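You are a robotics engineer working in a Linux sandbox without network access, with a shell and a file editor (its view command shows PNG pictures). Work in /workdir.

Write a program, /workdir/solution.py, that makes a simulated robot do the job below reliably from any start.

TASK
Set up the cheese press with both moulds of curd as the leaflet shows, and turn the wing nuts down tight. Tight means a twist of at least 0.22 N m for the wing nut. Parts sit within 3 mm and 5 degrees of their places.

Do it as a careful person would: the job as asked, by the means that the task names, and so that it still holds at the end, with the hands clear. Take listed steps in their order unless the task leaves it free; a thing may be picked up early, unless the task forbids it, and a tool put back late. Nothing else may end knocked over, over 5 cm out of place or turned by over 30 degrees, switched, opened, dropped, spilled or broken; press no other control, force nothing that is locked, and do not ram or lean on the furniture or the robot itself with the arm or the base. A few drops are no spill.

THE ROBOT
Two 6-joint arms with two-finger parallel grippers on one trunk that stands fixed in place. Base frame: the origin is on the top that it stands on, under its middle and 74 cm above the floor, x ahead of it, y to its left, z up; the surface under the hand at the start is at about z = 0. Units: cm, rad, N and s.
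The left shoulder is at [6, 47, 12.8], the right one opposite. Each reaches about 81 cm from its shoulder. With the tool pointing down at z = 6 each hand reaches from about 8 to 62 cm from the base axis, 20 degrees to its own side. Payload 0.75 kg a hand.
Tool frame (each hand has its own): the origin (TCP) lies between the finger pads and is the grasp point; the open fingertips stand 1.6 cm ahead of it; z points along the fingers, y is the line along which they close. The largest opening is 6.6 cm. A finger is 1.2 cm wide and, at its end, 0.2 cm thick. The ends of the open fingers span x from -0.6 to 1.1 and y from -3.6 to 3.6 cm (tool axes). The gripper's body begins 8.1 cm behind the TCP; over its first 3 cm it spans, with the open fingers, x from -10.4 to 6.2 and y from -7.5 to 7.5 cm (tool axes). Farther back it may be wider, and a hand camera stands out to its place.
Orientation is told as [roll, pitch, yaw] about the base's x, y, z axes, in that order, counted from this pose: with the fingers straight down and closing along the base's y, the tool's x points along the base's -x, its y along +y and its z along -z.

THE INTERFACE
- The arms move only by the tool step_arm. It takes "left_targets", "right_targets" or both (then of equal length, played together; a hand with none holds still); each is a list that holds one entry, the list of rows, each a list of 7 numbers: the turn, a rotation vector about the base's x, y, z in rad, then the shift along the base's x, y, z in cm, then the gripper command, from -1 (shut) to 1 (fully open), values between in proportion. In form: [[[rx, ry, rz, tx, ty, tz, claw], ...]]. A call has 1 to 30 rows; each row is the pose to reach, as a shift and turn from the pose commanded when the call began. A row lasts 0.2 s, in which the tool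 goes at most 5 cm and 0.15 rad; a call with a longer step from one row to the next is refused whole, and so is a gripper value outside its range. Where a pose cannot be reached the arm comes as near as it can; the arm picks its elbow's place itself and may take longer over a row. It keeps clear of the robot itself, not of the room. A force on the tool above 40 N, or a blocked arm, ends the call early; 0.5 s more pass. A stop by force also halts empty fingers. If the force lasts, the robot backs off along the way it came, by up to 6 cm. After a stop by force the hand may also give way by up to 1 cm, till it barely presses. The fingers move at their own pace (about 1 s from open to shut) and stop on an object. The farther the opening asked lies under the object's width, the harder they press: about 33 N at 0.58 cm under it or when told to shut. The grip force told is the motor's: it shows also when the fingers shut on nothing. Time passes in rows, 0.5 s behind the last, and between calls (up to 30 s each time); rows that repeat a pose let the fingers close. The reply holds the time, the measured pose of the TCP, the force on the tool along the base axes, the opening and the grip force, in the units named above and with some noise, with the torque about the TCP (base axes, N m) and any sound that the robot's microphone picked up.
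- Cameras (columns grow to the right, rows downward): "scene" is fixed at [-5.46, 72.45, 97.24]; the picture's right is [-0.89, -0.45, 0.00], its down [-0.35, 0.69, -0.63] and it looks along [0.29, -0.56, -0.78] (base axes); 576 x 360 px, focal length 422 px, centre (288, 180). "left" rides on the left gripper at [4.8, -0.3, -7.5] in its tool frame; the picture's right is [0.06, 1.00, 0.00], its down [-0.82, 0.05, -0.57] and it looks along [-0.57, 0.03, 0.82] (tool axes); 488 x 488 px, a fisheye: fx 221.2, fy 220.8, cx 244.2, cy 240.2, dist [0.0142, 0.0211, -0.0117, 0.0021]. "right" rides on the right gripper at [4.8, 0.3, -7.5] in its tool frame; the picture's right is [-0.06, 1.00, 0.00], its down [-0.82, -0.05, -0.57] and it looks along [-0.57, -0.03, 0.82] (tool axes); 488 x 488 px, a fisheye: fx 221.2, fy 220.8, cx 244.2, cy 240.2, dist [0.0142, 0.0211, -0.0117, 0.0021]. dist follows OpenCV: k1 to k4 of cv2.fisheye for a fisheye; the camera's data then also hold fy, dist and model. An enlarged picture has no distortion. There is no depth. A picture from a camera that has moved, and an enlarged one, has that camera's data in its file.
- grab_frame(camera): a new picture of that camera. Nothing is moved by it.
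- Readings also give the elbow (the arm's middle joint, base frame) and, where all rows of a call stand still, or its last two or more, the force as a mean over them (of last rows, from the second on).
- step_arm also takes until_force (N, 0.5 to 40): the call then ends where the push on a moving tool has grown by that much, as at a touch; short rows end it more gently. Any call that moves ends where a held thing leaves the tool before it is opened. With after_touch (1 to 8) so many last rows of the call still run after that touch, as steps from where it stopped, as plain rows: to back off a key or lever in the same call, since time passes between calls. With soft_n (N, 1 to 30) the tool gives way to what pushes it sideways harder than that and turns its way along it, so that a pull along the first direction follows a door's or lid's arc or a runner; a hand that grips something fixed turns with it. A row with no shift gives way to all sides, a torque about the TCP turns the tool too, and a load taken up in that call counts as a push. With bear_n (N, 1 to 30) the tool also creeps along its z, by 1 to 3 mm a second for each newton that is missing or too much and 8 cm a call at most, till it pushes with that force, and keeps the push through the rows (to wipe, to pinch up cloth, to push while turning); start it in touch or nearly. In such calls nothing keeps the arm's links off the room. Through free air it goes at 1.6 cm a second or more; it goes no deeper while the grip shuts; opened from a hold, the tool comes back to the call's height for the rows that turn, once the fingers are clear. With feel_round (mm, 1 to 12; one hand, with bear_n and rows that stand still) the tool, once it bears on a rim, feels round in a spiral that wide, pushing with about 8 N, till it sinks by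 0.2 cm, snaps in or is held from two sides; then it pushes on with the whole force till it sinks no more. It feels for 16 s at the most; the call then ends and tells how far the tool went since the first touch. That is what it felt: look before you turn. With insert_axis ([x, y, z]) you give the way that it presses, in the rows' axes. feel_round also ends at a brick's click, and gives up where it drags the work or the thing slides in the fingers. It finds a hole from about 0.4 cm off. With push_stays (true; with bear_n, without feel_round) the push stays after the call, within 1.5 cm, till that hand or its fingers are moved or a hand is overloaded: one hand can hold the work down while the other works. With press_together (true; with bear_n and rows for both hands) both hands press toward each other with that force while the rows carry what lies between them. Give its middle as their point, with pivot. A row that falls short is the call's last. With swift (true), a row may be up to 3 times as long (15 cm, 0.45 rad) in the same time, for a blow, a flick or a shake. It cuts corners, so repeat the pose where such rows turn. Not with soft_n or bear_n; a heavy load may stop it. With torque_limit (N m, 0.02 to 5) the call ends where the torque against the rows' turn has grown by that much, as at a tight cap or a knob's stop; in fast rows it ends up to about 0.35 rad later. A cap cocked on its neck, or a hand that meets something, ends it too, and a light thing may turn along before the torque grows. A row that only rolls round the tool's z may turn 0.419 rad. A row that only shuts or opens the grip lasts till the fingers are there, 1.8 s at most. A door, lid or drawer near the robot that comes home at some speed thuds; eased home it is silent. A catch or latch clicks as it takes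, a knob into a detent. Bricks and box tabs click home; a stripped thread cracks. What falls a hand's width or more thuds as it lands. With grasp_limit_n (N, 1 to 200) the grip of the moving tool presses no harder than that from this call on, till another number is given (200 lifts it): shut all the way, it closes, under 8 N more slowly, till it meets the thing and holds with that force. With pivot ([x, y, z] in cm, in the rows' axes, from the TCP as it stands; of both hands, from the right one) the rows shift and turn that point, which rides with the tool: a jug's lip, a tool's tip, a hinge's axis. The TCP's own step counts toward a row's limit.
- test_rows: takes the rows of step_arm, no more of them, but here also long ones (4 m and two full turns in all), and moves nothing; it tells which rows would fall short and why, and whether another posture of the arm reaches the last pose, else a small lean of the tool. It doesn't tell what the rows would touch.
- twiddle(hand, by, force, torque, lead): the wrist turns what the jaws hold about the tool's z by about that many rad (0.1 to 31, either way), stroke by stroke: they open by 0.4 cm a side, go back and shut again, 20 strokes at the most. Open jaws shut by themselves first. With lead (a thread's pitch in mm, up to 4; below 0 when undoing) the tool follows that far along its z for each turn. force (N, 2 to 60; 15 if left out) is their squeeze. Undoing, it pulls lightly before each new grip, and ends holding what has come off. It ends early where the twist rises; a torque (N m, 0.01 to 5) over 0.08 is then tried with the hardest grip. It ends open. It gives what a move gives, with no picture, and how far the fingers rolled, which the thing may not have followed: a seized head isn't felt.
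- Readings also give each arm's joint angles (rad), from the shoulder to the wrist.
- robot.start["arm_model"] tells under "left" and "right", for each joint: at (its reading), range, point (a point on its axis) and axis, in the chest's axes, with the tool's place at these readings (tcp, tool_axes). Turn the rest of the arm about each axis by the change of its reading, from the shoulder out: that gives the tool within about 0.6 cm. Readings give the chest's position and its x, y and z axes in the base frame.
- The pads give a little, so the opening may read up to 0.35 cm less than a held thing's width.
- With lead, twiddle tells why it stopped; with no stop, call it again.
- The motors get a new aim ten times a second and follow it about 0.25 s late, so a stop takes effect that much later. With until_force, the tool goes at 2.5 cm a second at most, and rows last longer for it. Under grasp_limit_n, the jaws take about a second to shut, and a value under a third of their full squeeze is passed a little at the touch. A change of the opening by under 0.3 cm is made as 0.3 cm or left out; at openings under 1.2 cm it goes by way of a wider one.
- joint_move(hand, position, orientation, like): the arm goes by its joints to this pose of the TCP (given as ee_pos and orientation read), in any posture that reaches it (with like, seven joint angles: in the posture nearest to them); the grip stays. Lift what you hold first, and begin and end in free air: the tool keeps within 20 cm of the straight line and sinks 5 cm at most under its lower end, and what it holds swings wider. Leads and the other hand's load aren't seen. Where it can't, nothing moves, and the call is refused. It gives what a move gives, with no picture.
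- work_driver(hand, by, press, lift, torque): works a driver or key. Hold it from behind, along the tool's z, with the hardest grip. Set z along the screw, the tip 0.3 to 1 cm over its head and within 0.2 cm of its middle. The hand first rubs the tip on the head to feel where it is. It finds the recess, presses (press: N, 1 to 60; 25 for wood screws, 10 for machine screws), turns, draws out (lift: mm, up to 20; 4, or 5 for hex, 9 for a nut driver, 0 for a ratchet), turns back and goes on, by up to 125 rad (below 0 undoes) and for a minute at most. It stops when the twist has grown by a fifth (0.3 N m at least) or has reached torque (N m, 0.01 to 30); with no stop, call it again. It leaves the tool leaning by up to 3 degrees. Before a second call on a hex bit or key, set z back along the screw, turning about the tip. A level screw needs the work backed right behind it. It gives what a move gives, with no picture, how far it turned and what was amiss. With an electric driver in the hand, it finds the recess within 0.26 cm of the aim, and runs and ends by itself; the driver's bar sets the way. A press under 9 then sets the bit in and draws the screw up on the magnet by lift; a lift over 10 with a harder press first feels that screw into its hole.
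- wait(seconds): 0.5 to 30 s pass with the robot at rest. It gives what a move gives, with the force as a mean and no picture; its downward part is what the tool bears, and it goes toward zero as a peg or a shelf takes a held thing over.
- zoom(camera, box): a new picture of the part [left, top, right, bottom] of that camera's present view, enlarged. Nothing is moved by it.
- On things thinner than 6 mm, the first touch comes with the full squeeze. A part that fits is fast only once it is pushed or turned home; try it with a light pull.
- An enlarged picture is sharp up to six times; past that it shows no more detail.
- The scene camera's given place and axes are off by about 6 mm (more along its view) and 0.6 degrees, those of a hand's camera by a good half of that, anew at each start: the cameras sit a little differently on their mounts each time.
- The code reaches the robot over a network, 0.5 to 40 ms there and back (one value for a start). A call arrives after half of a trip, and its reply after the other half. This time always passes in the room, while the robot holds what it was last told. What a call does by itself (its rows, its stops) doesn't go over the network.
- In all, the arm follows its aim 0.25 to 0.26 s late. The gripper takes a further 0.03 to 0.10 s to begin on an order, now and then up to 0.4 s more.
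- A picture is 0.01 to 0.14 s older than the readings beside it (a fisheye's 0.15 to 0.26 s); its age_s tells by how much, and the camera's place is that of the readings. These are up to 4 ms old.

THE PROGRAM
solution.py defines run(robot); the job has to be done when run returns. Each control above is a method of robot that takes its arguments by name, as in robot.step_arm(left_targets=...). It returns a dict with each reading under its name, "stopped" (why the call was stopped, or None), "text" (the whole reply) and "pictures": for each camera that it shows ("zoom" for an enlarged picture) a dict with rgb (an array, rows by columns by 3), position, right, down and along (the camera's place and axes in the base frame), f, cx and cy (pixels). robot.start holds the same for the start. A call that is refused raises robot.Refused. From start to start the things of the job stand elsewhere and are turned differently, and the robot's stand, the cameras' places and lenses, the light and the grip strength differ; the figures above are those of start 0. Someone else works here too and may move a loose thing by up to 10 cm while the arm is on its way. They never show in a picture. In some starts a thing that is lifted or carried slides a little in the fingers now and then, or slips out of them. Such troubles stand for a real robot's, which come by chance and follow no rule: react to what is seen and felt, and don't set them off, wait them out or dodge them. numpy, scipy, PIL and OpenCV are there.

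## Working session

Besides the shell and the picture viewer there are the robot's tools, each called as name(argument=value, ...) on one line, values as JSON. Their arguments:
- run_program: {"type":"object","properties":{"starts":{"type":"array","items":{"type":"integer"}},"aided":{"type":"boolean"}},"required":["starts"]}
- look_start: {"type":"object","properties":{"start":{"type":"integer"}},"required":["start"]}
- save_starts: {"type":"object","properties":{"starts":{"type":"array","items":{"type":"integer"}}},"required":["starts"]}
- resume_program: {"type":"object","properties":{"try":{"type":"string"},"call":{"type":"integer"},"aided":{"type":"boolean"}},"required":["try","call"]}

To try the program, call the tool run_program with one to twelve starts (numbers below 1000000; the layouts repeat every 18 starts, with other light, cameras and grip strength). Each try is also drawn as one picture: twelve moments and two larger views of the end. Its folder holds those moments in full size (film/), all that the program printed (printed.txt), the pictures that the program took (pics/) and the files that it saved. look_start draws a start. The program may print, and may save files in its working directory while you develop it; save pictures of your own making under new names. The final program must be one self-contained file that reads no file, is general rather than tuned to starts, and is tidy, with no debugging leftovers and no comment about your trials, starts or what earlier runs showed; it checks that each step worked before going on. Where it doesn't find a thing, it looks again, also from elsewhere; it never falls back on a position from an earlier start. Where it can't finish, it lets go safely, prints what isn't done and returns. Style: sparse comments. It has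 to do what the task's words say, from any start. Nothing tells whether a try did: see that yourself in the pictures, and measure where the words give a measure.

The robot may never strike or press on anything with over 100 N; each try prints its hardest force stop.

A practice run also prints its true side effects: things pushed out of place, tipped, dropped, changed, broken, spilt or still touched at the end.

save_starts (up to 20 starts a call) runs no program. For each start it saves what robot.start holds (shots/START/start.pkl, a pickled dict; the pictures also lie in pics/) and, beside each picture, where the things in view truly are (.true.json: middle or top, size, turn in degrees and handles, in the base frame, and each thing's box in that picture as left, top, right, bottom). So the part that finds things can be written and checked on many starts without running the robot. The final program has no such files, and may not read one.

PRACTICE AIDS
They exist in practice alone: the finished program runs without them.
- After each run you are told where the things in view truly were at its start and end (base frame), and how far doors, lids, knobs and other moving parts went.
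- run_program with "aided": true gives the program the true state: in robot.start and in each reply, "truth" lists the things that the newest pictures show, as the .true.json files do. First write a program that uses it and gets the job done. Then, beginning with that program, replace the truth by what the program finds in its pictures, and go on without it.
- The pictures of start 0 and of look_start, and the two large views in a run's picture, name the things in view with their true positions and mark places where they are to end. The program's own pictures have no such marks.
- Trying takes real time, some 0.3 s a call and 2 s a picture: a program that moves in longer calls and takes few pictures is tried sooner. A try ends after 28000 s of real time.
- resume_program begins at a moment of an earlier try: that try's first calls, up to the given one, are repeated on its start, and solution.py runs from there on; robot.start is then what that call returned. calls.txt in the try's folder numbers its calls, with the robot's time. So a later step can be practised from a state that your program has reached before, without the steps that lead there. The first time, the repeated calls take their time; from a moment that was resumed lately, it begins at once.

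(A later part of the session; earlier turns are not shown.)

```bash
cd /workdir && wc -l src/*.py && cat src/a_base.py src/b_shapes.py
```

```text
  139 src/a_base.py
  204 src/b_shapes.py
  135 src/c_vision.py
  276 src/d_arm.py
  187 src/e_find.py
  233 src/f_plan.py
  209 src/g_bench.py
  390 src/h_job.py
 1773 total
"""Assemble the cheese press with two arms, guided by the hand cameras."""
import collections
import contextlib
import functools
import itertools

import cv2
import numpy as np
from scipy.spatial import ConvexHull
from scipy.spatial.transform import Rotation

inv, norm, rad = np.linalg.inv, np.linalg.norm, np.radians
UP = np.array([0.0, 0.0, 1.0])


class Trouble(Exception):
    """A step did not work; it may be tried again."""


# ---------------------------------------------------------------- poses

def turn(v):
    return cv2.Rodrigues(np.array(v, float))[0] if np.ndim(v) == 1 else Rotation.from_rotvec(v).as_matrix()


def turn_of(R):
    axis, cosine = np.array([R[2, 1] - R[1, 2], R[0, 2] - R[2, 0], R[1, 0] - R[0, 1]]) / 2, (R.trace() - 1) / 2
    if cosine < -0.9:
        return Rotation.from_matrix(R).as_rotvec()
    return axis * np.arctan2(norm(axis), cosine) / max(norm(axis), 1e-15)


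def frame(p=(0, 0, 0), v=(0, 0, 0)):
    T = np.eye(4)
    T[:3, :3], T[:3, 3] = turn(v), p
    return T


def flat(x, y, z=0.0, yaw=0.0):
    return frame((x, y, z), (0, 0, yaw))


def apply(T, P):
    return np.asarray(P) @ T[:3, :3].T + T[:3, 3]


def nudged(T, d):
    """T turned about its own origin by d[:3] and shifted by d[3:], in base axes."""
    N = T.copy()
    N[:3, :3] = turn(d[:3]) @ T[:3, :3]
    N[:3, 3] += d[3:]
    return N


def shifted(T, d):
    return frame(d) @ T


def gap(A, B):
    """The nudge that takes B to A."""
    return np.concatenate([turn_of(A[:3, :3] @ B[:3, :3].T), A[:3, 3] - B[:3, 3]])


def yaw_of(T):
    return np.arctan2(T[1, 0], T[0, 0])


def tilt_of(T):
    return np.arccos(np.clip(T[2, 2], -1, 1))


def lowest(pose, solids):
    return min(apply(pose, solid.corners)[:, 2].min() for solid in solids)


def wrap(a, period=2 * np.pi):
    return (a + period / 2) % period - period / 2


def hand_pose(p, yaw, lean=0.0):
    """Fingers down, turned by yaw and leaning about their closing line, away from the camera."""
    return frame(p, (0, 0, yaw)) @ frame(v=(0, np.pi - lean, 0))


def jacobian(f, n, h=1e-5):
    f0 = f(np.zeros(n))
    return f0, np.stack([(f(h * e) - f0) / h for e in np.eye(n)], -1)


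class Chain:
    """Kinematics of one arm."""
    JOINTS = [0, 1, 3, 4, 5, 6]

    def __init__(self, model, chest):
        self.chest = frame(chest)
        self.at, self.range, self.points, axes = (
            np.array(model[k], float)[self.JOINTS] for k in ("at", "range", "point", "axis"))
        self.axes = axes / norm(axes, axis=1, keepdims=True)
        self.tool = frame(model["tcp"], turn_of(np.array(model["tool_axes"]).T))
        tool, axes, points = self.links(np.zeros(6))
        self.from_zero, self.signs, self.shoulder, self.wrist = inv(tool), np.sign(axes.sum(1)), points[1], points[4]
        upper, fore = points[2] - points[1], points[4] - points[2]
        self.upper, self.fore, self.kink = norm(upper), norm(fore), np.arctan2(upper[0], upper[2])

    def links(self, q):
        """The tool's pose, and each joint's axis and a point on it."""
        T, axes, points = self.chest, [], []
        for angle, w, p in zip(q - self.at, self.axes, self.points):
            axes.append(T[:3, :3] @ w)
            points.append(apply(T, p))
            step = frame(p, angle * w)
            step[:3, 3] -= step[:3, :3] @ p
            T = T @ step
        return T @ self.tool, np.array(axes), np.array(points)

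    def pose(self, q):
        return self.links(q)[0]

    def motion(self, q):
        T, axes, points = self.links(q)
        return T, np.r_[axes.T, np.cross(axes, T[:3, 3] - points).T]

    def solve(self, T, near):
        """Joint angles for T with the elbow up and the wrist set as in near, or None."""
        moved = T @ self.from_zero
        x, y, z = apply(moved, self.wrist) - self.shoulder
        cosine = (x * x + y * y + z * z - self.upper ** 2 - self.fore ** 2) / (2 * self.upper * self.fore)
        if abs(cosine) > 0.99 or np.hypot(x, y) < 6:
            return None
        bearing, bend = np.arctan2(y, x), np.arccos(cosine)
        upper = np.arctan2(np.hypot(x, y), z) - np.arctan2(self.fore * np.sin(bend), self.upper + self.fore * cosine)
        M = turn((0, -upper - bend, 0)) @ turn((0, 0, -bearing)) @ moved[:3, :3]
        twist, pitch, roll = np.arctan2(M[1, 2], M[0, 2]), np.arccos(min(M[2, 2], 1)), np.arctan2(M[2, 1], -M[2, 0])
        if np.cos(twist - self.signs[3] * near[3]) < 0:
            twist, pitch, roll = twist + np.pi, -pitch, roll + np.pi
        return near + wrap(self.signs * (bearing, upper - self.kink, bend + self.kink, twist, pitch, roll) - near)

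    def within(self, q, margin=0.06):
        return bool(np.all(q > self.range[:, 0] + margin) and np.all(q < self.range[:, 1] - margin))


# ---------------------------------------------------------------- shapes

class Solid:
    """A convex body."""

    def __init__(self, corners):
        self.corners = np.array(corners, float)
        self.planes = np.unique(ConvexHull(self.corners).equations.round(5), axis=0)
        self.middle = (self.corners.min(0) + self.corners.max(0)) / 2
        self.radius = norm(self.corners - self.middle, axis=1).max()

    def outside(self, P):
        """About how far each point lies outside."""
        return (self.planes[:, :3] @ P.T + self.planes[:, 3:]).max(0)

    def maybe_hides(self, eye, P):
        rays = P - eye
        return norm(np.cross(rays, self.middle - eye), axis=1) < (self.radius + 0.5) * norm(rays, axis=1)

    def hides(self, eye, P, grow):
        a = self.planes[:, :3] @ eye + self.planes[:, 3] - grow
        b = P @ self.planes[:, :3].T + self.planes[:, 3] - grow
        t = a / np.where(np.abs(a - b) < 1e-9, 1e-9, a - b)
        enter = np.where(b < a, t, 0).max(1).clip(0)
        leave = np.where(b < a, 1, t).min(1).clip(None, 1)
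        return enter < leave

    def shell(self, pitch):
        """Points spread over the surface."""
        low, high = self.corners.min(0), self.corners.max(0)
        P = grid(*(np.linspace(a, b, int((b - a) / pitch) + 2) for a, b in zip(low, high)))
        for _ in range(3):
            out = P @ self.planes[:, :3].T + self.planes[:, 3]
            P = P - out.max(1).clip(0)[:, None] * self.planes[out.argmax(1), :3]
        return P[self.outside(P) > -0.3]


def grid(*ranges):
    return np.stack(np.meshgrid(*ranges, indexing="ij"), -1).reshape(-1, len(ranges)).astype(float)


def block(x, y, z):
    """A box; a single number stands for a span to both sides."""
    return Solid(grid(*((-s, s) if np.isscalar(s) else s for s in (x, y, z))))


def drum(r, z0, z1, at=(0, 0), top=None):
    a = np.arange(20) * np.pi / 10
    return Solid([(at[0] + s * np.cos(t), at[1] + s * np.sin(t), z) for t in a for s, z in ((r, z0), (top or r, z1))])


def line(a, b, n):
    """Points on an edge. Each has its direction, whether hue alone tells it, and the side from which it shows."""
    a, b = np.array(a, float), np.array(b, float)
    t = (np.arange(n)[:, None] + 0.75) / (n + 0.5)
    return np.c_[a + t * (b - a), np.tile((b - a) / norm(b - a), (n, 1)), np.zeros((n, 2))]


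def circle(r, z, n, at=(0, 0)):
    a = (np.arange(n) + 0.5) * 2 * np.pi / n
    return np.c_[at[0] + r * np.cos(a), at[1] + r * np.sin(a), np.full(n, z), -np.sin(a), np.cos(a), np.zeros((n, 3))]


def oblong(x, y, z, nx, ny, corner=0.2):
    return np.vstack([line((s * (corner - x), -s * y, z), (s * (x - corner), -s * y, z), nx) for s in (1, -1)]
                     + [line((s * x, s * (corner - y), z), (s * x, s * (y - corner), z), ny) for s in (1, -1)])


def by_hue(loop):
    return loop + np.eye(8)[6]


def from_outside(loop):
    return loop + np.eye(8)[7]


def from_inside(loop):
    return loop - np.eye(8)[7]


class Shape:
    """What is known of a thing: its edges, solid bulk and round sides, points that show its colour, the turn after
    which it looks the same, the tilts at which it can lie, and the tilt from which it rocks back upright."""

    def __init__(self, name, edges, solids, sides=(), skin=None, colour=None, period=None, height=0, rests=(0,), rocks=0.0):
        self.name, self.edges, self.solids, self.sides = name, np.vstack(edges), solids, sides
        self.skin = None if skin is None else skin[:, :3]
        self.colour, self.period, self.rests, self.rocks = colour, period, rad(rests), rocks
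        self.shell = np.vstack([s.shell(max(0.6, s.radius / 14)) for s in solids] or [self.edges[:, :3]])
        self.radius, self.height = norm(self.shell[:, :2], axis=1).max(), max(height, self.shell[:, 2].max())
        self.middle = UP * self.height / 2

    def outline(self, eye):
        """The edge points that can be seen from eye, in the thing's own frame."""
        E = self.edges
        parts = [E[E[:, 7] * np.sum(np.cross(E[:, 3:6], UP) * (eye - E[:, :3]), 1) >= 0]]
        for at, r, z0, z1, n in self.sides:
            d = eye[:2] - at
            if norm(d) > r * 1.2:
                for a in np.arctan2(d[1], d[0]) + np.arccos(r / norm(d)) * np.array([1, -1]):
                    x, y = at[0] + r * np.cos(a), at[1] + r * np.sin(a)
                    parts.append(line((x, y, z0), (x, y, z1), n))
        E = np.vstack(parts)
        for solid in self.solids:
            E = E[~solid.hides(eye, E[:, :3], -0.025)]
        return E


AXIS = (0.0, 0.0)
RODS, RINGS = ((10.8, 0.0), (-10.8, 0.0)), ((3.9, 0.0), (-3.9, 0.0))
BASE_TOP, SHOULDER, ROD_TIP = 2.38, 14.3, 16.12

PRESS = Shape(
    "press",
    [oblong(13, 7, BASE_TOP, 32, 18), oblong(13, 7, 0, 16, 8), oblong(8.68, 5.18, BASE_TOP, 16, 9)]
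    + [circle(0.3, ROD_TIP, 12, at) for at in RODS] + [circle(0.4, ROD_TIP - 0.23, 8, at) for at in RODS],
    [block(13, 7, (0, BASE_TOP))] + [drum(0.59, BASE_TOP, SHOULDER, at) for at in RODS]
    + [drum(0.39, SHOULDER, ROD_TIP - 0.23, at) for at in RODS]
    + [drum(0.39, ROD_TIP - 0.23, ROD_TIP, at, 0.3) for at in RODS],
    [(at, 0.6, 4.5, SHOULDER - 0.3, 14) for at in RODS] + [(at, 0.4, SHOULDER + 0.4, ROD_TIP - 0.3, 4) for at in RODS],
    oblong(12, 6, BASE_TOP, 12, 6), "wood", np.pi)

PAN = Shape(
    "whey pan",
    [by_hue(oblong(8.43, 4.93, 0.25, 30, 24, 0.8)), by_hue(from_inside(oblong(8.5, 5, 2.1, 36, 28, 0.8)))]
    + [loop for at in RINGS for loop in (
        circle(3.085, 0.8, 24, at), circle(3.32, 0.8, 36, at), from_outside(circle(3.35, 0.3, 30, at)),
        from_inside(circle(2.98, 0.3, 36, at)), from_outside(circle(2.99, 0.7, 36, at)))],
    [block(8.48, (s * 4.72, s * 4.98), (0.3, 2.1)) for s in (1, -1)]
    + [block((s * 8.22, s * 8.48), 4.98, (0.3, 2.1)) for s in (1, -1)] + [block(8.42, 4.92, (0, 0.28))],
    (), np.vstack([oblong(8.15, 4.65, 1.5, 8, 5), oblong(8.55, 5.05, 1.5, 8, 5)]), "blue", np.pi, height=2.4)

MOULD = Shape(
    "mould", [circle(2.89, 5.13, 40), circle(2.6, 5.13, 28), circle(2.9, 0.08, 32)], [drum(2.88, 0.05, 5.13)],
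    [(AXIS, 2.9, 0.5, 4.7, 8)], circle(0.9, 5.13, 10), "curd", rests=(0, 90), rocks=0.35)

FOLLOWER = Shape(
    "follower", [circle(2.5, 1.12, 40), circle(1.39, 3.87, 28), circle(2.5, 0.03, 32)],
    [drum(2.5, 0, 1.12), drum(1.39, 1.12, 3.87)], [(AXIS, 1.39, 1.5, 3.6, 6)],
    np.vstack([circle(0.8, 3.87, 8), circle(2, 1.12, 12), circle(2.51, 0.6, 12)]), "wood", rests=(0, 112, 180), rocks=0.65)

BAR = Shape(
    "bar", [oblong(12.98, 1.79, 1.96, 36, 7), oblong(12.98, 1.79, 0.05, 20, 4)] + [circle(0.68, 1.94, 12, at) for at in RODS],
    [block(12.98, 1.79, (0, 1.96))], (), np.vstack([oblong(9, 0.9, 1.96, 10, 1), oblong(9, 1.8, 1, 5, 1)]), "wood", np.pi,
    rests=(0, 90))

SPRING = Shape(
    "spring", [circle(1.07, 2.66, 28), circle(0.685, 2.66, 16), circle(1.07, 0.3, 20)], [drum(1.07, 0.3, 2.66)],
    [(AXIS, 1.07, 0.5, 2.45, 8)], np.vstack([circle(0.87, 2.66, 8), circle(1.08, 1.5, 16)]), "red",
    rests=(0, 90), rocks=0.2)

COLLAR = Shape(
    "collar", [circle(1.275, 0.97, 32), circle(0.46, 0.97, 14), circle(1.275, 0.02, 24)], [drum(1.275, 0, 0.97)],
    [(AXIS, 1.275, 0, 0.97, 2)], np.vstack([circle(0.87, 0.97, 8), circle(1.28, 0.5, 16)]), "brass",
    rests=(0, 90), rocks=0.7)

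WING = ((0.79, 1.24), (1.17, 2.45), (1.9, 2.45), (2.16, 2.12), (2.16, 0.9), (0.92, 0.27))
NUT = Shape(
    "wing nut",
    [circle(0.92, 1.24, 22), circle(0.425, 1.24, 16), circle(0.92, 0.03, 14)]
    + [line((s * a[0], y, a[1]), (s * b[0], y, b[1]), n) for s in (1, -1) for y in (0.215, -0.215)
       for a, b, n in zip(WING, WING[1:], (3, 3, 1, 2, 2))],
    [drum(0.92, 0, 1.24)] + [Solid([(s * x, y, z) for x, z in WING for y in (0.215, -0.215)]) for s in (1, -1)],
    [(AXIS, 0.92, 0, 1.24, 2)], np.vstack([circle(0.68, 1.24, 10), circle(0.93, 0.6, 10)]), "grey", np.pi,
    rests=(0, 90, 180), rocks=0.4)


def on_card(u, v):
    return u, -9.65 + v * 0.451, v * 0.892


CARD = Shape(
    "leaflet",
    [line(on_card(-21, v), on_card(21, v), n) for v, n in ((0, 30), (14, 12), (29.7, 30))]
    + [line(on_card(s * u, 0.8), on_card(s * u, v), n) for s in (1, -1)
       for u, v, n in ((4.05, 26.6, 7), (12.15, 26.6, 7), (21, 29.7, 24))],
    [Solid([(x, y, z) for x in (21, -21) for y, z in ((-9.65, 0), (3.75, 26.5), (9.65, 0))])])

FINGERTIP = 1.66
RAIL = block((-2.3, 2.7), 7.5, (-10.6, -8))
HAND = [RAIL, Solid([(x, s * y, z) for x, y in ((2.7, 7.5), (4.6, 4)) for s in (1, -1) for z in (-10.6, -8.8)]),
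        block((2.7, 6.2), 1.6, (-10, -7.7)), block((-10.5, -2.3), 2.6, (-14.6, -9.6)), drum(4.5, -24, -10.6)]


@functools.lru_cache(64)
def fingers(width):
    """The two fingers in the tool's frame."""
    sections = ((FINGERTIP, -0.25, 0.85, 0.2), (-1, -0.8, 1.45, 1.25), (-5, -2, 2.5, 3.0), (-8, -2, 2.5, 3.4))
    return [Solid([(x, side * (width / 2 + y), z) for z, *xs, thick in sections for x in xs for y in (0, thick)])
            for side in (1, -1)]


OPEN_HAND = np.vstack([solid.shell(1.5) for solid in HAND[:4] + fingers(6.6)])


def finger_outline(width):
    y, edges = width / 2, []
    for s in (1, -1):
        edges += [line((0.82, s * y, FINGERTIP), (-0.2, s * y, FINGERTIP), 10),
                  line((-0.2, s * y, FINGERTIP), (-0.78, s * y, -2), 16),
                  line((0.82, s * (y + 0.07), FINGERTIP), (1.37, s * (y + 1.19), -1), 12)]
    return Shape("fingers", edges, [])
```

```bash
cd /workdir && cat src/c_vision.py
```

```text
# ---------------------------------------------------------------- vision

class Picture:
    def __init__(self, data):
        self.rgb = cv2.GaussianBlur(data["rgb"].astype(np.float32), (0, 0), 0.6)
        self.focal = np.array([data["f"], data.get("fy", data["f"])])
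        self.centre = np.array([data["cx"], data["cy"]])
        self.dist = data.get("dist")
        axes = np.column_stack([data["right"], data["down"], data["along"]])
        self.told = frame(data["position"], turn_of(axes))
        self.pose = self.told
        self.blockers = []
        self.tensors = {}

    def pixel(self, P):
        """Where points in the camera's own frame show."""
        if self.dist is None:
            return P[..., :2] / np.maximum(P[..., 2:], 1e-3) * self.focal + self.centre
        r = norm(P[..., :2], axis=-1, keepdims=True) + 1e-9
        t = np.arctan2(r, P[..., 2:])
        return P[..., :2] / r * t * np.polyval([*self.dist[::-1], 1], t * t) * self.focal + self.centre

    def project(self, P):
        return self.pixel(apply(inv(self.pose), P))

    def shows(self, uv, margin=4):
        ok = np.all((uv > margin) & (uv < np.array(self.rgb.shape[1::-1]) - margin), -1)
        if self.dist is not None:
            ok &= norm(uv - self.centre, axis=-1) < 1.08 * self.focal[0]
        return ok

    def clear(self, P, others=(), margin=0.08):
        """Which points are in view, with no finger or other thing before them."""
        ok = self.shows(self.project(P))
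        for pose, solids in itertools.chain(self.blockers, others):
            back = inv(pose)
            eye, local = apply(back, self.pose[:3, 3]), apply(back, P)
            for solid in solids:
                near = np.flatnonzero(ok & solid.maybe_hides(eye, local))
                L = local[near]
                ok[near] = ~solid.hides(eye, L, margin) | (solid.outside(L) < margin) & ~solid.hides(eye, L, -0.025)
        return ok

    def outline(self, shape, pose, others=()):
        E = shape.outline(apply(inv(pose), self.pose[:3, 3]))
        return E[self.clear(apply(pose, E[:, :3]), others)]

    def normals(self, E, pose):
        """The pixel of each edge point and the edge's normal there."""
        uv = self.project(apply(pose, E[:, :3]))
        t = self.project(apply(pose, E[:, :3] + 0.01 * E[:, 3:6])) - uv
        return uv, t[:, ::-1] * (-1, 1) / (norm(t, axis=1, keepdims=True) + 1e-12)

    def scale(self, point):
        """Pixels for one cm at that point."""
        P = apply(inv(self.pose), point)
        return self.focal[0] / (norm(P) if self.dist is not None else max(P[2], 1.0))

    @staticmethod
    def sample(image, uv):
        uv = (uv - 0.5).astype(np.float32)
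        return cv2.remap(image, uv[..., 0], uv[..., 1], cv2.INTER_LINEAR, borderMode=cv2.BORDER_REPLICATE)

    def find_edges(self, uv, n, reach, hue):
        """The likeliest edge along each normal: its offset in pixels and a weight."""
        s = np.arange(-np.ceil(reach) - 1, np.ceil(reach) + 1.1, 0.5)
        path, along = uv[:, None] + s[None, :, None] * n[:, None], (n[:, ::-1] * (1, -1))[:, None]
        colours = sum(self.sample(self.rgb, path + k * along) for k in (-1.2, 0, 1.2)) / 3
        colours[hue] = 150 * (colours[hue] + 30) / (colours[hue].mean(2, keepdims=True) + 30)
        slope = norm(colours[:, 2:] - colours[:, :-2], axis=2)
        a, b, c, s = slope[:, :-2], slope[:, 1:-1], slope[:, 2:], s[2:-2]
        strength = b / (colours[:, 2:-2].mean(2) + 60)
        merit = np.where((b >= a) & (b > c), strength / (strength + 0.06) * np.exp(-0.7 * (s / reach) ** 2), 0)
        i, j = np.arange(len(uv)), merit.argmax(1)
        offset = s[j] + 0.25 * (a - c)[i, j] / np.minimum((a - 2 * b + c)[i, j], -1e-6)
        return offset, np.where(merit[i, j] > 0, np.clip((strength[i, j] - 0.015) / 0.05, 0, 1), 0)

    def tensor(self, blur):
        """The local direction of edges, whatever their contrast."""
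        blur = float(np.clip(2 ** (np.round(2 * np.log2(blur)) / 2), 0.7, 8))
        if blur not in self.tensors:
            image = np.log(cv2.GaussianBlur(self.rgb, (0, 0), 0.5 * blur) + 40)
            gx, gy = (cv2.Sobel(image, cv2.CV_32F, *d, scale=max(1, blur / 2) / 8) for d in ((1, 0), (0, 1)))
            xx, yy, xy = (cv2.GaussianBlur(p.sum(2), (0, 0), 0.6 * blur) for p in (gx * gx, gy * gy, gx * gy))
            self.tensors[blur] = np.dstack([xx - yy, 2 * xy]) / (xx + yy + 8e-4)[..., None]
        return self.tensors[blur]

    def match(self, shape, pose, nudges, blur, others=()):
        """How well the picture's edges run along the shape's, for each nudge of its pose."""
        E = self.outline(shape, pose, others)
        if len(E) < 8:
            return np.full(len(nudges), -1.0)
        E = E[::len(E) // 100 + 1]
        R, back = turn(nudges[:, :3]) @ pose[:3, :3], inv(self.pose)
        P, Q = (apply(back, np.einsum("kij,nj->kni", R, L) + (pose[:3, 3] + nudges[:, 3:])[:, None])
                for L in (E[:, :3], E[:, :3] + 0.01 * E[:, 3:6]))
        uv = self.pixel(P)
        t = self.pixel(Q) - uv
        t /= norm(t, axis=2, keepdims=True) + 1e-12
        S = self.sample(self.tensor(blur), uv)
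        return ((S[..., 0] * (t[..., 1] ** 2 - t[..., 0] ** 2) - S[..., 1] * 2 * t[..., 0] * t[..., 1])
                * self.shows(uv)).mean(1)


WIDE, NEAR = (14, 12, 10, 8, 6, 4, 3, 2.5, 2, 1.5, 1.5), (6, 4, 3, 2.5, 2, 1.5, 1.5)


def fit(picture, shape, pose, spread, reaches=NEAR, others=()):
    """Fit a pose to the picture's edges. spread is the covariance of the nudge that is allowed.

    Gives the pose, its covariance, the share of the visible outline that was found, and that outline's size.
    """
    start, prior, cov, share, E = pose, inv(spread), spread, 0.0, []
    grain = max(1.0, (picture.focal[0] / 221) ** 0.5)
    for reach in np.array(reaches) * grain:
        E = picture.outline(shape, pose, others)
        if len(E) < 8:
            return pose, spread, 0.0, len(E)
        uv, n = picture.normals(E, pose)
        offset, weight = picture.find_edges(uv, n, reach, E[:, 6] > 0)
        _, J = jacobian(lambda d: (picture.project(apply(nudged(pose, d), E[:, :3])) * n).sum(1), 6)
        d, drift = np.zeros(6), gap(pose, start)
        for width in (0.6, 0.4, 0.3, 0.25):
            w = weight / (1 + ((J @ d - offset) / (width * reach)) ** 2) ** 1.5 / (0.45 * reach) ** 2
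            cov = inv(J.T @ (J * w[:, None]) + prior)
            d = cov @ (J.T @ (w * offset) - prior @ drift)
        pose = nudged(pose, d)
        share = np.mean((np.abs(J @ d - offset) < 0.7 * grain) & (weight > 0.1))
    return pose, cov, share, len(E)


def spread_of(angles, lengths):
    return np.diag(np.r_[rad(np.broadcast_to(angles, 3)), np.broadcast_to(lengths, 3)] ** 2)
```

```bash
cd /workdir && cat src/d_arm.py src/e_find.py
```

```text
# ---------------------------------------------------------------- arms

SHOULDER_JOINT, ROLL_JOINT = np.eye(6)[[1, 5]]


class Arm:
    """One arm, in true coordinates: the readings corrected by the errors that calibration finds."""
    # Joint zeros, tilt and shift of the arm's base, turn and shift of the camera on its mount.
    ERRORS = np.r_[rad([2, 1.5, 1.5, 3.5, 2.5, 2]), rad([0.6] * 2), [0.6] * 3, rad([0.4] * 3), [0.35] * 3]
    JERK = np.array([1.6, 0, 3.2, 1.8, 2.1, 1.6]) * 1e-3

    def __init__(self, rig, side):
        self.rig, self.side, self.sign = rig, side, 1 if side == "left" else -1
        self.chain = Chain(rig.reply["arm_model"][side], rig.reply["chest position"])
        self.errors = np.zeros(len(self.ERRORS))
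        self.slack, self.strain, self.claw = np.zeros(6), np.zeros(6), 1.0
        self.load = self.grasp = self.hold = self.stopped = None
        self.read()
        self.aimed = self.q
        self.eye = inv(self.chain.pose(self.q)) @ Picture(rig.reply["pictures"][side]).told

    def read(self):
        told = {key[len(self.side) + 1:]: v for key, v in self.rig.reply.items() if key.startswith(self.side + "_")}
        tool = frame(told["ee_pos"], Rotation.from_euler("xyz", told["orientation"]).as_rotvec()) @ frame(v=(0, np.pi, 0))
        angles = np.array(told["joint angles"])[Chain.JOINTS]
        pose, J = self.chain.motion(angles)
        weights = 1 / np.r_[[0.001] * 3, [0.007] * 3]
        J, miss = J * weights[:, None], gap(tool, pose) * weights
        self.q = angles + np.linalg.solve(J.T @ J + np.eye(6) / 0.0008 ** 2, J.T @ miss)
        self.width, self.force, self.torque = told["grip_width"], np.array(told["wrist_force"]), np.array(told["torque"])

    def footing(self, errors):
        return frame(self.chain.shoulder + errors[8:11], (*errors[6:8], 0)) @ frame(-self.chain.shoulder)

    def tool(self, q, errors=None):
        errors = self.errors if errors is None else errors
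        return self.footing(errors) @ self.chain.pose(q + errors[:6])

    def camera(self, q, errors=None):
        errors = self.errors if errors is None else errors
        return self.tool(q, errors) @ self.eye @ frame(errors[14:], errors[11:14])

    @property
    def pose(self):
        return self.tool(self.q)

    @property
    def wound(self):
        """The last joint's angle, clockwise from behind."""
        return self.chain.signs[5] * self.q[5]

    @property
    def play(self):
        """How far friction lets each joint trail its aim."""
        return np.array([4.5, 4 + 0.17 * norm(self.pose[:2, 3] - self.chain.shoulder[:2]), 8, 2, 2.6, 4.5]) * 1e-3

    def off_base(self, T):
        """How far the hand keeps from the zone round the arm's foot that the robot will not enter."""
        P = apply(T, OPEN_HAND)
        return np.hypot(norm(P[:, :2] - self.chain.shoulder[:2], axis=1), 3 * (P[:, 2] - 7.5).clip(0)).min() - 11.2

    def solve(self, T, near=None, margin=0.06):
        """The readings at which the tool truly has pose T, or None."""
        T = inv(self.footing(self.errors)) @ T
        q = self.chain.solve(T, np.zeros(6) if near is None else near)
        if q is None:
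            return None
        q = q - self.errors[:6]
        return q if self.chain.within(q, margin) and min(q[2], q[2] + self.errors[2]) > 0.2 + 2 * margin else None

    def call(self, name, turned=0.0, **options):
        """Work one of the robot's controls; turned is the change of the joints' aims. False if it was stopped."""
        try:
            before, self.rig.reply = self.q, getattr(self.rig.robot, name)(**options)
        except self.rig.robot.Refused as refusal:
            raise Trouble(f"the robot refused a move: {refusal}") from None
        for arm in self.rig.arms:
            arm.read()
        self.stopped, self.aimed = self.rig.reply["stopped"], self.aimed + turned
        behind = self.slack + turned - (self.q - before)
        self.slack = np.clip(behind, -self.play, self.play)
        self.strain = self.strain + behind - self.slack
        if self.stopped:
            self.aimed, self.slack, self.strain = self.q, self.play * (0, 1, 1, 0, 0, 0), np.zeros(6)
        return not self.stopped

    def holds(self):
        if self.stopped:
            self.aim([np.zeros(6)] * 4)
        return self.width > 0.1

    def wake(self):
        """Command the pose that is read, so that the joints' aims are known."""
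        self.aimed, self.slack = self.q, self.play * (0, 1, 1, 0, 0, 0)
        self.call("joint_move", hand=self.side, **{name: list(self.rig.reply[f"{self.side}_{key}"]) for name, key in (
            ("position", "ee_pos"), ("orientation", "orientation"), ("like", "joint angles"))})

    def aim(self, turns, **options):
        """Send the joints' aims through these changes, a row each."""
        base = self.chain.pose(self.aimed)
        rows = [[*map(float, gap(self.chain.pose(self.aimed + d), base)), self.claw] for d in turns]
        return self.call("step_arm", turns[-1], **{self.side + "_targets": [rows]}, **options)

    def follow(self, path, speed=3.6, **options):
        """Go through the joint angles of path, leading each joint by its friction. False if stopped."""
        knots = np.vstack([self.q, path])
        poses = [self.chain.pose(q) for q in knots]
        steps = np.array([gap(b, a) for a, b in zip(poses, poses[1:])])
        length = np.r_[0, np.cumsum(np.maximum(norm(steps[:, 3:], axis=1) / speed, norm(steps[:, :3], axis=1) / 0.105) + 1e-6)]
        n = int(np.ceil(length[-1]))
        marks = np.linspace(0, 1, n + 1) if n < 4 else np.cumsum(np.r_[0, 0.5, np.ones(n - 1), 0.5]) / n
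        qs = np.column_stack([np.interp(marks * length[-1], length, column) for column in knots.T])
        for first in range(1, len(qs), 28):
            lead, turns = self.slack, []
            for before, q in zip(qs[first - 1:], qs[first:first + 28]):
                lead = np.clip(lead + 6 * (q - before), -self.play, self.play)
                turns.append(q + lead - self.q - self.slack)
            if not self.aim(turns + turns[-1:] * (first + 28 >= len(qs)), **options):
                return False
        return True

    def straight(self, goal, start=None):
        """Joint angles along the straight line to goal, or None."""
        q = self.q if start is None else start
        begin, path = self.tool(q), []
        way = gap(goal, begin)
        for t in np.linspace(0, 1, int(max(norm(way[3:]) / 1.5, norm(way[:3]) / 0.1)) + 2)[1:]:
            q = self.solve(nudged(begin, t * way), q, 0.01)
            if q is None:
                return None
            path.append(q)

    def move(self, goal, **options):
        path = self.straight(goal)
        if path is None:
            raise Trouble("a pose is out of reach")
        return self.follow(path, **options)

    def leverage(self, q):
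        """How far the tool sinks for a turn of the shoulder."""
        return -self.chain.motion(q + self.errors[:6])[1][5, 1]

    def sink(self, depth):
        """Lower the tool by the shoulder alone, which keeps it from jerking sideways."""
        return self.follow([self.q + SHOULDER_JOINT * depth / self.leverage(self.q)], speed=0.3)

    def poise(self, goal, height):
        """Go to where the shoulder alone has that far to lower the tool to goal."""
        q = self.solve(goal, self.q, 0.0)
        if q is None:
            raise Trouble("a pose is out of reach")
        self.move(self.tool(q - SHOULDER_JOINT * height / self.leverage(q)), speed=0.6)

    def settle(self, goal, within, point=(0, 0, 0), spin=0.02, tries=8):
        """Set the other joints so that the shoulder alone can lower a point of the tool to its place."""
        offset, scale = frame(point), np.r_[0.008, 0.008, spin, [within] * 3]
        for _ in range(tries):
            here = self.pose @ offset
            miss = gap(goal @ offset, here) / scale
            J = jacobian(lambda d: gap(self.tool(self.q + d) @ offset, here), 6)[1] / scale[:, None]
            options = []
            for used in itertools.product((0, 1), repeat=5):
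                A = J * np.insert(used, 1, 1)
                step = np.linalg.solve(A.T @ A + np.eye(6) * 300, A.T @ miss)
                options.append((np.sum((miss - J @ step) ** 2) + np.sum((A * self.JERK) ** 2), step * (1 - SHOULDER_JOINT)))
            step = min(options, key=lambda option: option[0])[1]
            say("  settle", options[0][0], miss * scale, step * 1e3)  #D
            if options[0][0] < 2 or not step.any():
                return
            self.follow([self.q + step])

    def roll(self, angle, step=0.14, **options):
        """Turn the last joint alone; a positive angle is clockwise from behind. False if stopped."""
        n = int(abs(angle) / step) + 1
        for first in range(0, n, 28):
            turns = [ROLL_JOINT * self.chain.signs * angle * (k + 1) / n for k in range(min(28, n - first))]
            if not self.aim(turns + turns[-1:] * 2, **options):
                return False
        return True

    def height_over(self, goal):
        return self.pose[2, 3] - goal[2, 3]

    def relax(self):
        """Take back what the aims have run ahead of the joints."""
        self.aim([-self.strain - self.slack] * 2)
        self.strain, self.slack = np.zeros(6), np.zeros(6)

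    def rise(self, height):
        goal = shifted(self.pose, UP * height)
        for _ in range(3):
            if self.height_over(goal) < -0.4:
                self.move(goal, speed=1.5)

    def grip(self, width, limit=None):
        self.claw = float(np.clip(width / 3.3 - 1, -1, 1))
        self.aim([np.zeros(6)] * 3, **({"grasp_limit_n": limit} if limit else {}))

    def look(self, at=None, span=None):
        """A picture of the hand's camera, or an enlarged one of span cm round a point."""
        if at is None:
            data = self.rig.robot.grab_frame(camera=self.side)["pictures"][self.side]
        else:
            lens = self.rig.lenses[self.side]
            lens.pose = self.camera(self.q)
            half, size = np.clip(span * lens.scale(at) / 2, 41, 115), np.array(lens.rgb.shape[1::-1])
            middle = np.clip(lens.project(at), half, size - half)
            box = [*map(float, middle - half), *map(float, middle + half)]
            data = self.rig.robot.zoom(camera=self.side, box=box)["pictures"]["zoom"]
        picture = Picture(data)
        picture.arm, picture.width = self, self.width
        picture.q = self.chain.solve(picture.told @ inv(self.eye), self.q)
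        if picture.q is None:
            picture.q = self.q
        return self.locate(picture)

    def look_at(self, shape, pose):
        near = 2 * shape.radius * self.rig.lenses[self.side].focal[0] / norm(pose[:3, 3] - self.camera(self.q)[:3, 3]) > 230
        return self.look() if near and shape.radius > 4 else self.look(apply(pose, shape.middle), 2 * shape.radius + 2)

    def locate(self, picture):
        picture.pose, picture.tool = self.camera(picture.q), self.tool(picture.q)
        picture.blockers = [(picture.tool, fingers(round(picture.width, 1)) + [RAIL])]
        return picture


class Rig:
    """The robot, and the fit of both arms' errors and the press's place to all that the cameras saw."""

    def __init__(self, robot):
        self.robot, self.reply = robot, robot.start
        self.lenses = {side: Picture(robot.start["pictures"][side]) for side in ("left", "right")}
        self.arms = [Arm(self, side) for side in self.lenses]
        self.spread = np.r_[Arm.ERRORS, Arm.ERRORS, 30, 30, 1]
        self.guess, self.state = np.zeros(len(self.spread)), np.zeros(len(self.spread))
        self.cov, self.sightings = np.diag(self.spread ** 2), []

    @property
    def press(self):
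        return flat(*self.state[-3:-1], 0, self.state[-1])

    def assume(self, pose):
        self.guess[-3:] = self.state[-3:] = pose[0, 3], pose[1, 3], yaw_of(pose)

    def share(self, arm):
        n = len(Arm.ERRORS)
        return np.r_[np.arange(n) + n * self.arms.index(arm), -3, -2, -1]

    def expect(self, arm, q, thing, x):
        """Where the press or the fingers should stand as the camera sees it."""
        pose = flat(*x[-3:-1], 0, x[-1]) if thing is PRESS else arm.tool(q, x[:-3])
        return inv(arm.camera(q, x[:-3])) @ pose

    def note(self, picture, thing, pose, cov):
        self.sightings.append(dict(arm=picture.arm, q=picture.q, thing=thing, camera=picture.pose, pose=pose, at=None,
                                   white=np.linalg.cholesky(inv(cov + spread_of(0.04, 0.02))).T))
        for _ in range(4):
            A, b = np.diag(self.spread ** -2.0), (self.guess - self.state) / self.spread ** 2
            for s in self.sightings:
                part = self.share(s["arm"])
                x = self.state[part]
                if s["at"] is None or np.abs((x - s["at"]) / self.spread[part]).max() > 0.25:
                    s["at"] = x
                    s["miss"], s["J"] = jacobian(lambda d: s["white"] @ gap(
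                        s["pose"], s["camera"] @ self.expect(s["arm"], s["q"], s["thing"], x + d)), len(x))
                miss = s["miss"] + s["J"] @ (x - s["at"])
                weight = 1 / (1 + miss @ miss / 40) if s is not self.sightings[-1] or _ else 1
                A[np.ix_(part, part)] += weight * s["J"].T @ s["J"]
                b[part] -= weight * s["J"].T @ miss
            self.cov = inv(A)
            self.state = self.state + self.cov @ b
        for arm in self.arms:
            arm.errors = self.state[self.share(arm)[:-3]]


# ---------------------------------------------------------------- finding things

# Ranges of log(red / green) and log(blue / green), taken against the table's grey.
TINTS = {"blue": ((-1.5, -0.12), (0.1, 1.2)), "red": ((0.55, 3), (-0.7, 0.4)), "wood": ((0.1, 0.6), (-1.1, -0.2)),
         "brass": ((-0.15, 0.65), (-3, -0.3)), "curd": ((-0.15, 0.25), (-0.8, -0.07)), "grey": ((-0.2, 0.2), (-0.3, 0.25))}


def tinted(rgb, grey, colour):
    c = np.log((rgb + 8) / (grey + 8))
    (r0, r1), (b0, b1) = TINTS[colour]
    red, blue = c[..., 0] - c[..., 1], c[..., 2] - c[..., 1]
    return (red > r0) & (red < r1) & (blue > b0) & (blue < b1)


def disc(radius):
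    return cv2.getStructuringElement(cv2.MORPH_ELLIPSE, (2 * radius + 1,) * 2)


class Chart:
    """The table from above, as one picture shows it."""
    CELL = 0.25

    def __init__(self, picture, z, known=()):
        eye = picture.pose[:3, 3]
        low = np.maximum(eye[:2] - 1.4 * eye[2], (-6, -66))
        high = np.minimum(eye[:2] + 1.4 * eye[2], (62, 66))
        xs, ys = (np.arange(a, b, self.CELL) for a, b in zip(low, high))
        P = grid(xs, ys, [z]).reshape(len(xs), len(ys), 3)
        self.low, self.z = low, z
        self.rgb = picture.sample(picture.rgb, picture.project(P))
        few = P[1::3, 1::3]
        seen = picture.clear(few.reshape(-1, 3), known, 0.25).reshape(few.shape[:2]) & (norm(few - eye, axis=2) < 1.7 * eye[2])
        self.seen = cv2.erode(cv2.resize(seen.astype(np.uint8), P.shape[1::-1], interpolation=cv2.INTER_NEAREST), disc(2)) > 0
        self.grey = np.median(self.rgb[self.seen], 0) if self.seen.any() else np.full(3, 128.0)

    def patches(self, mask, close=2):
        """Middle, area, length, breadth and direction of each patch of the mask."""
        mask = cv2.morphologyEx((mask & self.seen).astype(np.uint8), cv2.MORPH_CLOSE, disc(close))
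        found = []
        for contour in cv2.findContours(mask, cv2.RETR_EXTERNAL, cv2.CHAIN_APPROX_NONE)[0]:
            corners = cv2.boxPoints(cv2.minAreaRect(contour))[:, ::-1] * self.CELL + self.low
            short, long = sorted((corners[1] - corners[0], corners[2] - corners[1]), key=norm)
            found.append((corners.mean(0), cv2.contourArea(contour) * self.CELL ** 2, norm(long), norm(short),
                          np.arctan2(long[1], long[0])))
        return sorted(found, key=lambda patch: -patch[1])


def search(picture, shape, pose, reach, step, swing=0.0, others=()):
    """The pose near the given one, on the same level, whose outline agrees best with the picture."""
    shifts = np.arange(-reach, reach + step / 2, step)
    yaws = np.linspace(-swing, swing, 2 * int(np.ceil(swing * shape.radius / step / 2)) + 1)
    nudges = grid([0], [0], yaws, shifts, shifts, [0])
    blur = 0.7 * step * picture.scale(apply(pose, shape.middle))
    scores = np.concatenate([picture.match(shape, pose, part, blur, others)
                             for part in np.array_split(nudges, len(nudges) // 4000 + 1)])
    return nudged(pose, nudges[scores.argmax()]), scores.max()


def home_in(picture, shape, pose, spread, blurs=(6, 4, 3, 2), others=()):
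    """Like search, but for all six freedoms: narrows a cloud of poses down to those that agree best."""
    random, mean = np.random.default_rng(0), np.zeros(6)
    for blur in blurs:
        nudges = random.multivariate_normal(mean, spread, 1500)
        best = nudges[np.argsort(-picture.match(shape, pose, nudges, blur, others))[:25]]
        mean, spread = best.mean(0), np.cov(best.T) + 0.1 * spread
    return nudged(pose, mean)


def camera_spread(picture, pose, angle, length):
    """How a thing seems to move when the camera's pose is that uncertain."""
    G = jacobian(lambda d: gap(picture.pose @ inv(nudged(picture.pose, d)) @ pose, pose), 6)[1]
    return G @ spread_of(angle, length) @ G.T


def find_press(picture):
    chart = Chart(picture, BASE_TOP)
    for middle, area, *_, yaw in chart.patches(tinted(chart.rgb, chart.grey, "wood"))[:2]:
        for quarter in (0, 1) if area > 120 else ():
            pose = search(picture, PRESS, flat(*middle, 0, wrap(yaw + quarter * np.pi / 2, np.pi)), 4, 0.7, 0.25)[0]
            pose = home_in(picture, PRESS, pose, spread_of((4, 4, 1.5), (0.5, 0.5, 1)))
            pose, cov, share, n = fit(picture, PRESS, pose, camera_spread(picture, pose, 3, 1.5), WIDE)
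            if share > 0.7 and n > 120:
                return pose, cov
    return None


def level_spread(shape, length):
    """How far a thing that stands on a known level may seem to be off."""
    return spread_of((1, 1, 10 if shape.period or shape is CARD else 0.01), (length, length, 0.25))


def find_card(picture):
    eye, tries = picture.pose[:3, 3], []
    for x, y in grid(np.arange(42, 75, 10), np.arange(-30, 31, 10) + eye[1]):
        if len(picture.outline(CARD, flat(x, y, 0, -np.pi / 2))) > 70:
            tries.append(search(picture, CARD, flat(x, y, 0, -np.pi / 2), 5, 1, 0.4))
    for pose, _ in sorted(tries, key=lambda t: -t[1])[:3]:
        pose, _, share, n = fit(picture, CARD, pose, level_spread(CARD, 2), WIDE[3:])
        if share > 0.7 and n > 80:
            return pose
    return None


def seeds(chart, shape):
    """Places and turns at which such a thing might stand."""
    if shape is NUT:
        light = np.log(chart.rgb.mean(2) + 20)
        rough = np.abs(light - cv2.medianBlur((light * 40).astype(np.uint8), 25) / 40) > 0.13
        coloured = cv2.dilate((~tinted(chart.rgb, chart.grey, "grey")).astype(np.uint8), disc(3)) > 0
        mask = rough & ~coloured
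    else:
        mask = tinted(chart.rgb, chart.grey, shape.colour)
    low, high = {PAN: (40, 320), BAR: (25, 190), MOULD: (3, 90), FOLLOWER: (8, 70)}.get(shape, (0.7, 22))
    return [flat(*middle, 0, yaw) for middle, area, length, _, yaw in chart.patches(mask, 1)
            if low < area < high and length < 4 * shape.radius + 3][:8]


def coloured_like(picture, shape, pose, grey, others):
    P = apply(pose, shape.skin)
    P = P[picture.clear(P, others)]
    if shape is not MOULD:
        P = P[picture.clear(P, [(pose, shape.solids)])]
    if len(P) < 3:
        return tilt_of(pose) > 1
    return tinted(picture.sample(picture.rgb, picture.project(P)[None])[0], grey, shape.colour).mean() > 0.22


def on_bare_table(picture, shape, pose, grey, others):
    P = apply(pose, circle(shape.radius + 0.6, 0, 24)[:, :3])
    P = P[picture.clear(P, [*others, (pose, shape.solids)], 0.3)]
    rgb = picture.sample(picture.rgb, picture.project(P)[None])[0] if len(P) else np.zeros((1, 3))
    return np.mean(tinted(rgb, grey, "grey") & (rgb.sum(1) > 0.45 * grey.sum())) > 0.72


def in_view(picture, shape, pose, others):
    return len(picture.outline(shape, pose, others)) / max(1, len(shape.outline(apply(inv(pose), picture.pose[:3, 3]))))


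def merit(picture, shape, pose, share, others):
    """How strongly the picture bears out a fitted pose, from 0 to 1."""
    agrees = picture.match(shape, pose, np.zeros((1, 6)), (picture.focal[0] / 221) ** 0.5, others)[0]
    return (share + agrees) / 2


def spot(picture, shape, guess, reach, others=()):
    """Find a standing part near a guess; gives its pose and the merit of that."""
    step = max(0.035 * shape.radius, 0.1 * reach, 1.2 / picture.scale(guess[:3, 3]))
    swing = 0 if not shape.period else np.pi / 2 if shape is NUT else 0.2
    pose, _ = search(picture, shape, guess, reach, step, swing, others)
    reaches = np.clip(np.array(NEAR) / 4 * step * picture.scale(pose[:3, 3]), 1.5, None)
    pose, _, share, _ = fit(picture, shape, pose, level_spread(shape, 2 * step), reaches, others)
    return pose, merit(picture, shape, pose, share, others)


def coarse_step(shape):
    return 0.25 + 0.06 * shape.radius


def attitudes(shape):
    """The poses in which a part can lie on the table with its middle over the origin."""
    for tilt in shape.rests:
        pose = frame(v=(tilt, 0, 0)) @ frame(-shape.middle)
        span = (np.pi if shape is BAR else 2 * np.pi) if 1 < tilt < 3 else shape.period or 0.01
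        for yaw in np.arange(0, span, min(0.3, 1.5 * coarse_step(shape) / shape.radius)):
            yield flat(0, 0, -lowest(pose, shape.solids), yaw) @ pose


def size_up(picture, shape, guess, reach, others=()):
    """Like spot, for a part that may lie tilted or on something."""
    middle, eye, about_middle = apply(guess, shape.middle), picture.pose[:3, 3], np.eye(6)
    about_middle[3:, :3] = np.cross(np.eye(3), middle - guess[:3, 3])
    spread = about_middle @ spread_of(min(14, 25 * reach), (reach / 2, reach / 2, reach)) @ about_middle.T
    blurs = np.array((0.5, 0.35, 0.25, 0.18, 0.12)) * min(reach, 0.4 * shape.radius) * picture.scale(middle)
    pose = home_in(picture, shape, guess, spread, blurs, others)
    pose, _, share, _ = fit(picture, shape, pose, spread / 2, NEAR, others)
    worth, ray = merit(picture, shape, pose, share, others), apply(pose, shape.middle) - eye
    if lowest(pose, shape.solids) < 0.04 * norm(ray):
        if tilt_of(pose) < 0.25 / shape.radius ** 0.5:
            pose = flat(*apply(pose, shape.middle), yaw_of(pose)) @ frame(-shape.middle)
        pose = shifted(pose, -ray * lowest(pose, shape.solids) / ray[2])
    return pose, worth


def standing(pose):
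    return tilt_of(pose) < 0.01 and pose[2, 3] < 0.3
```

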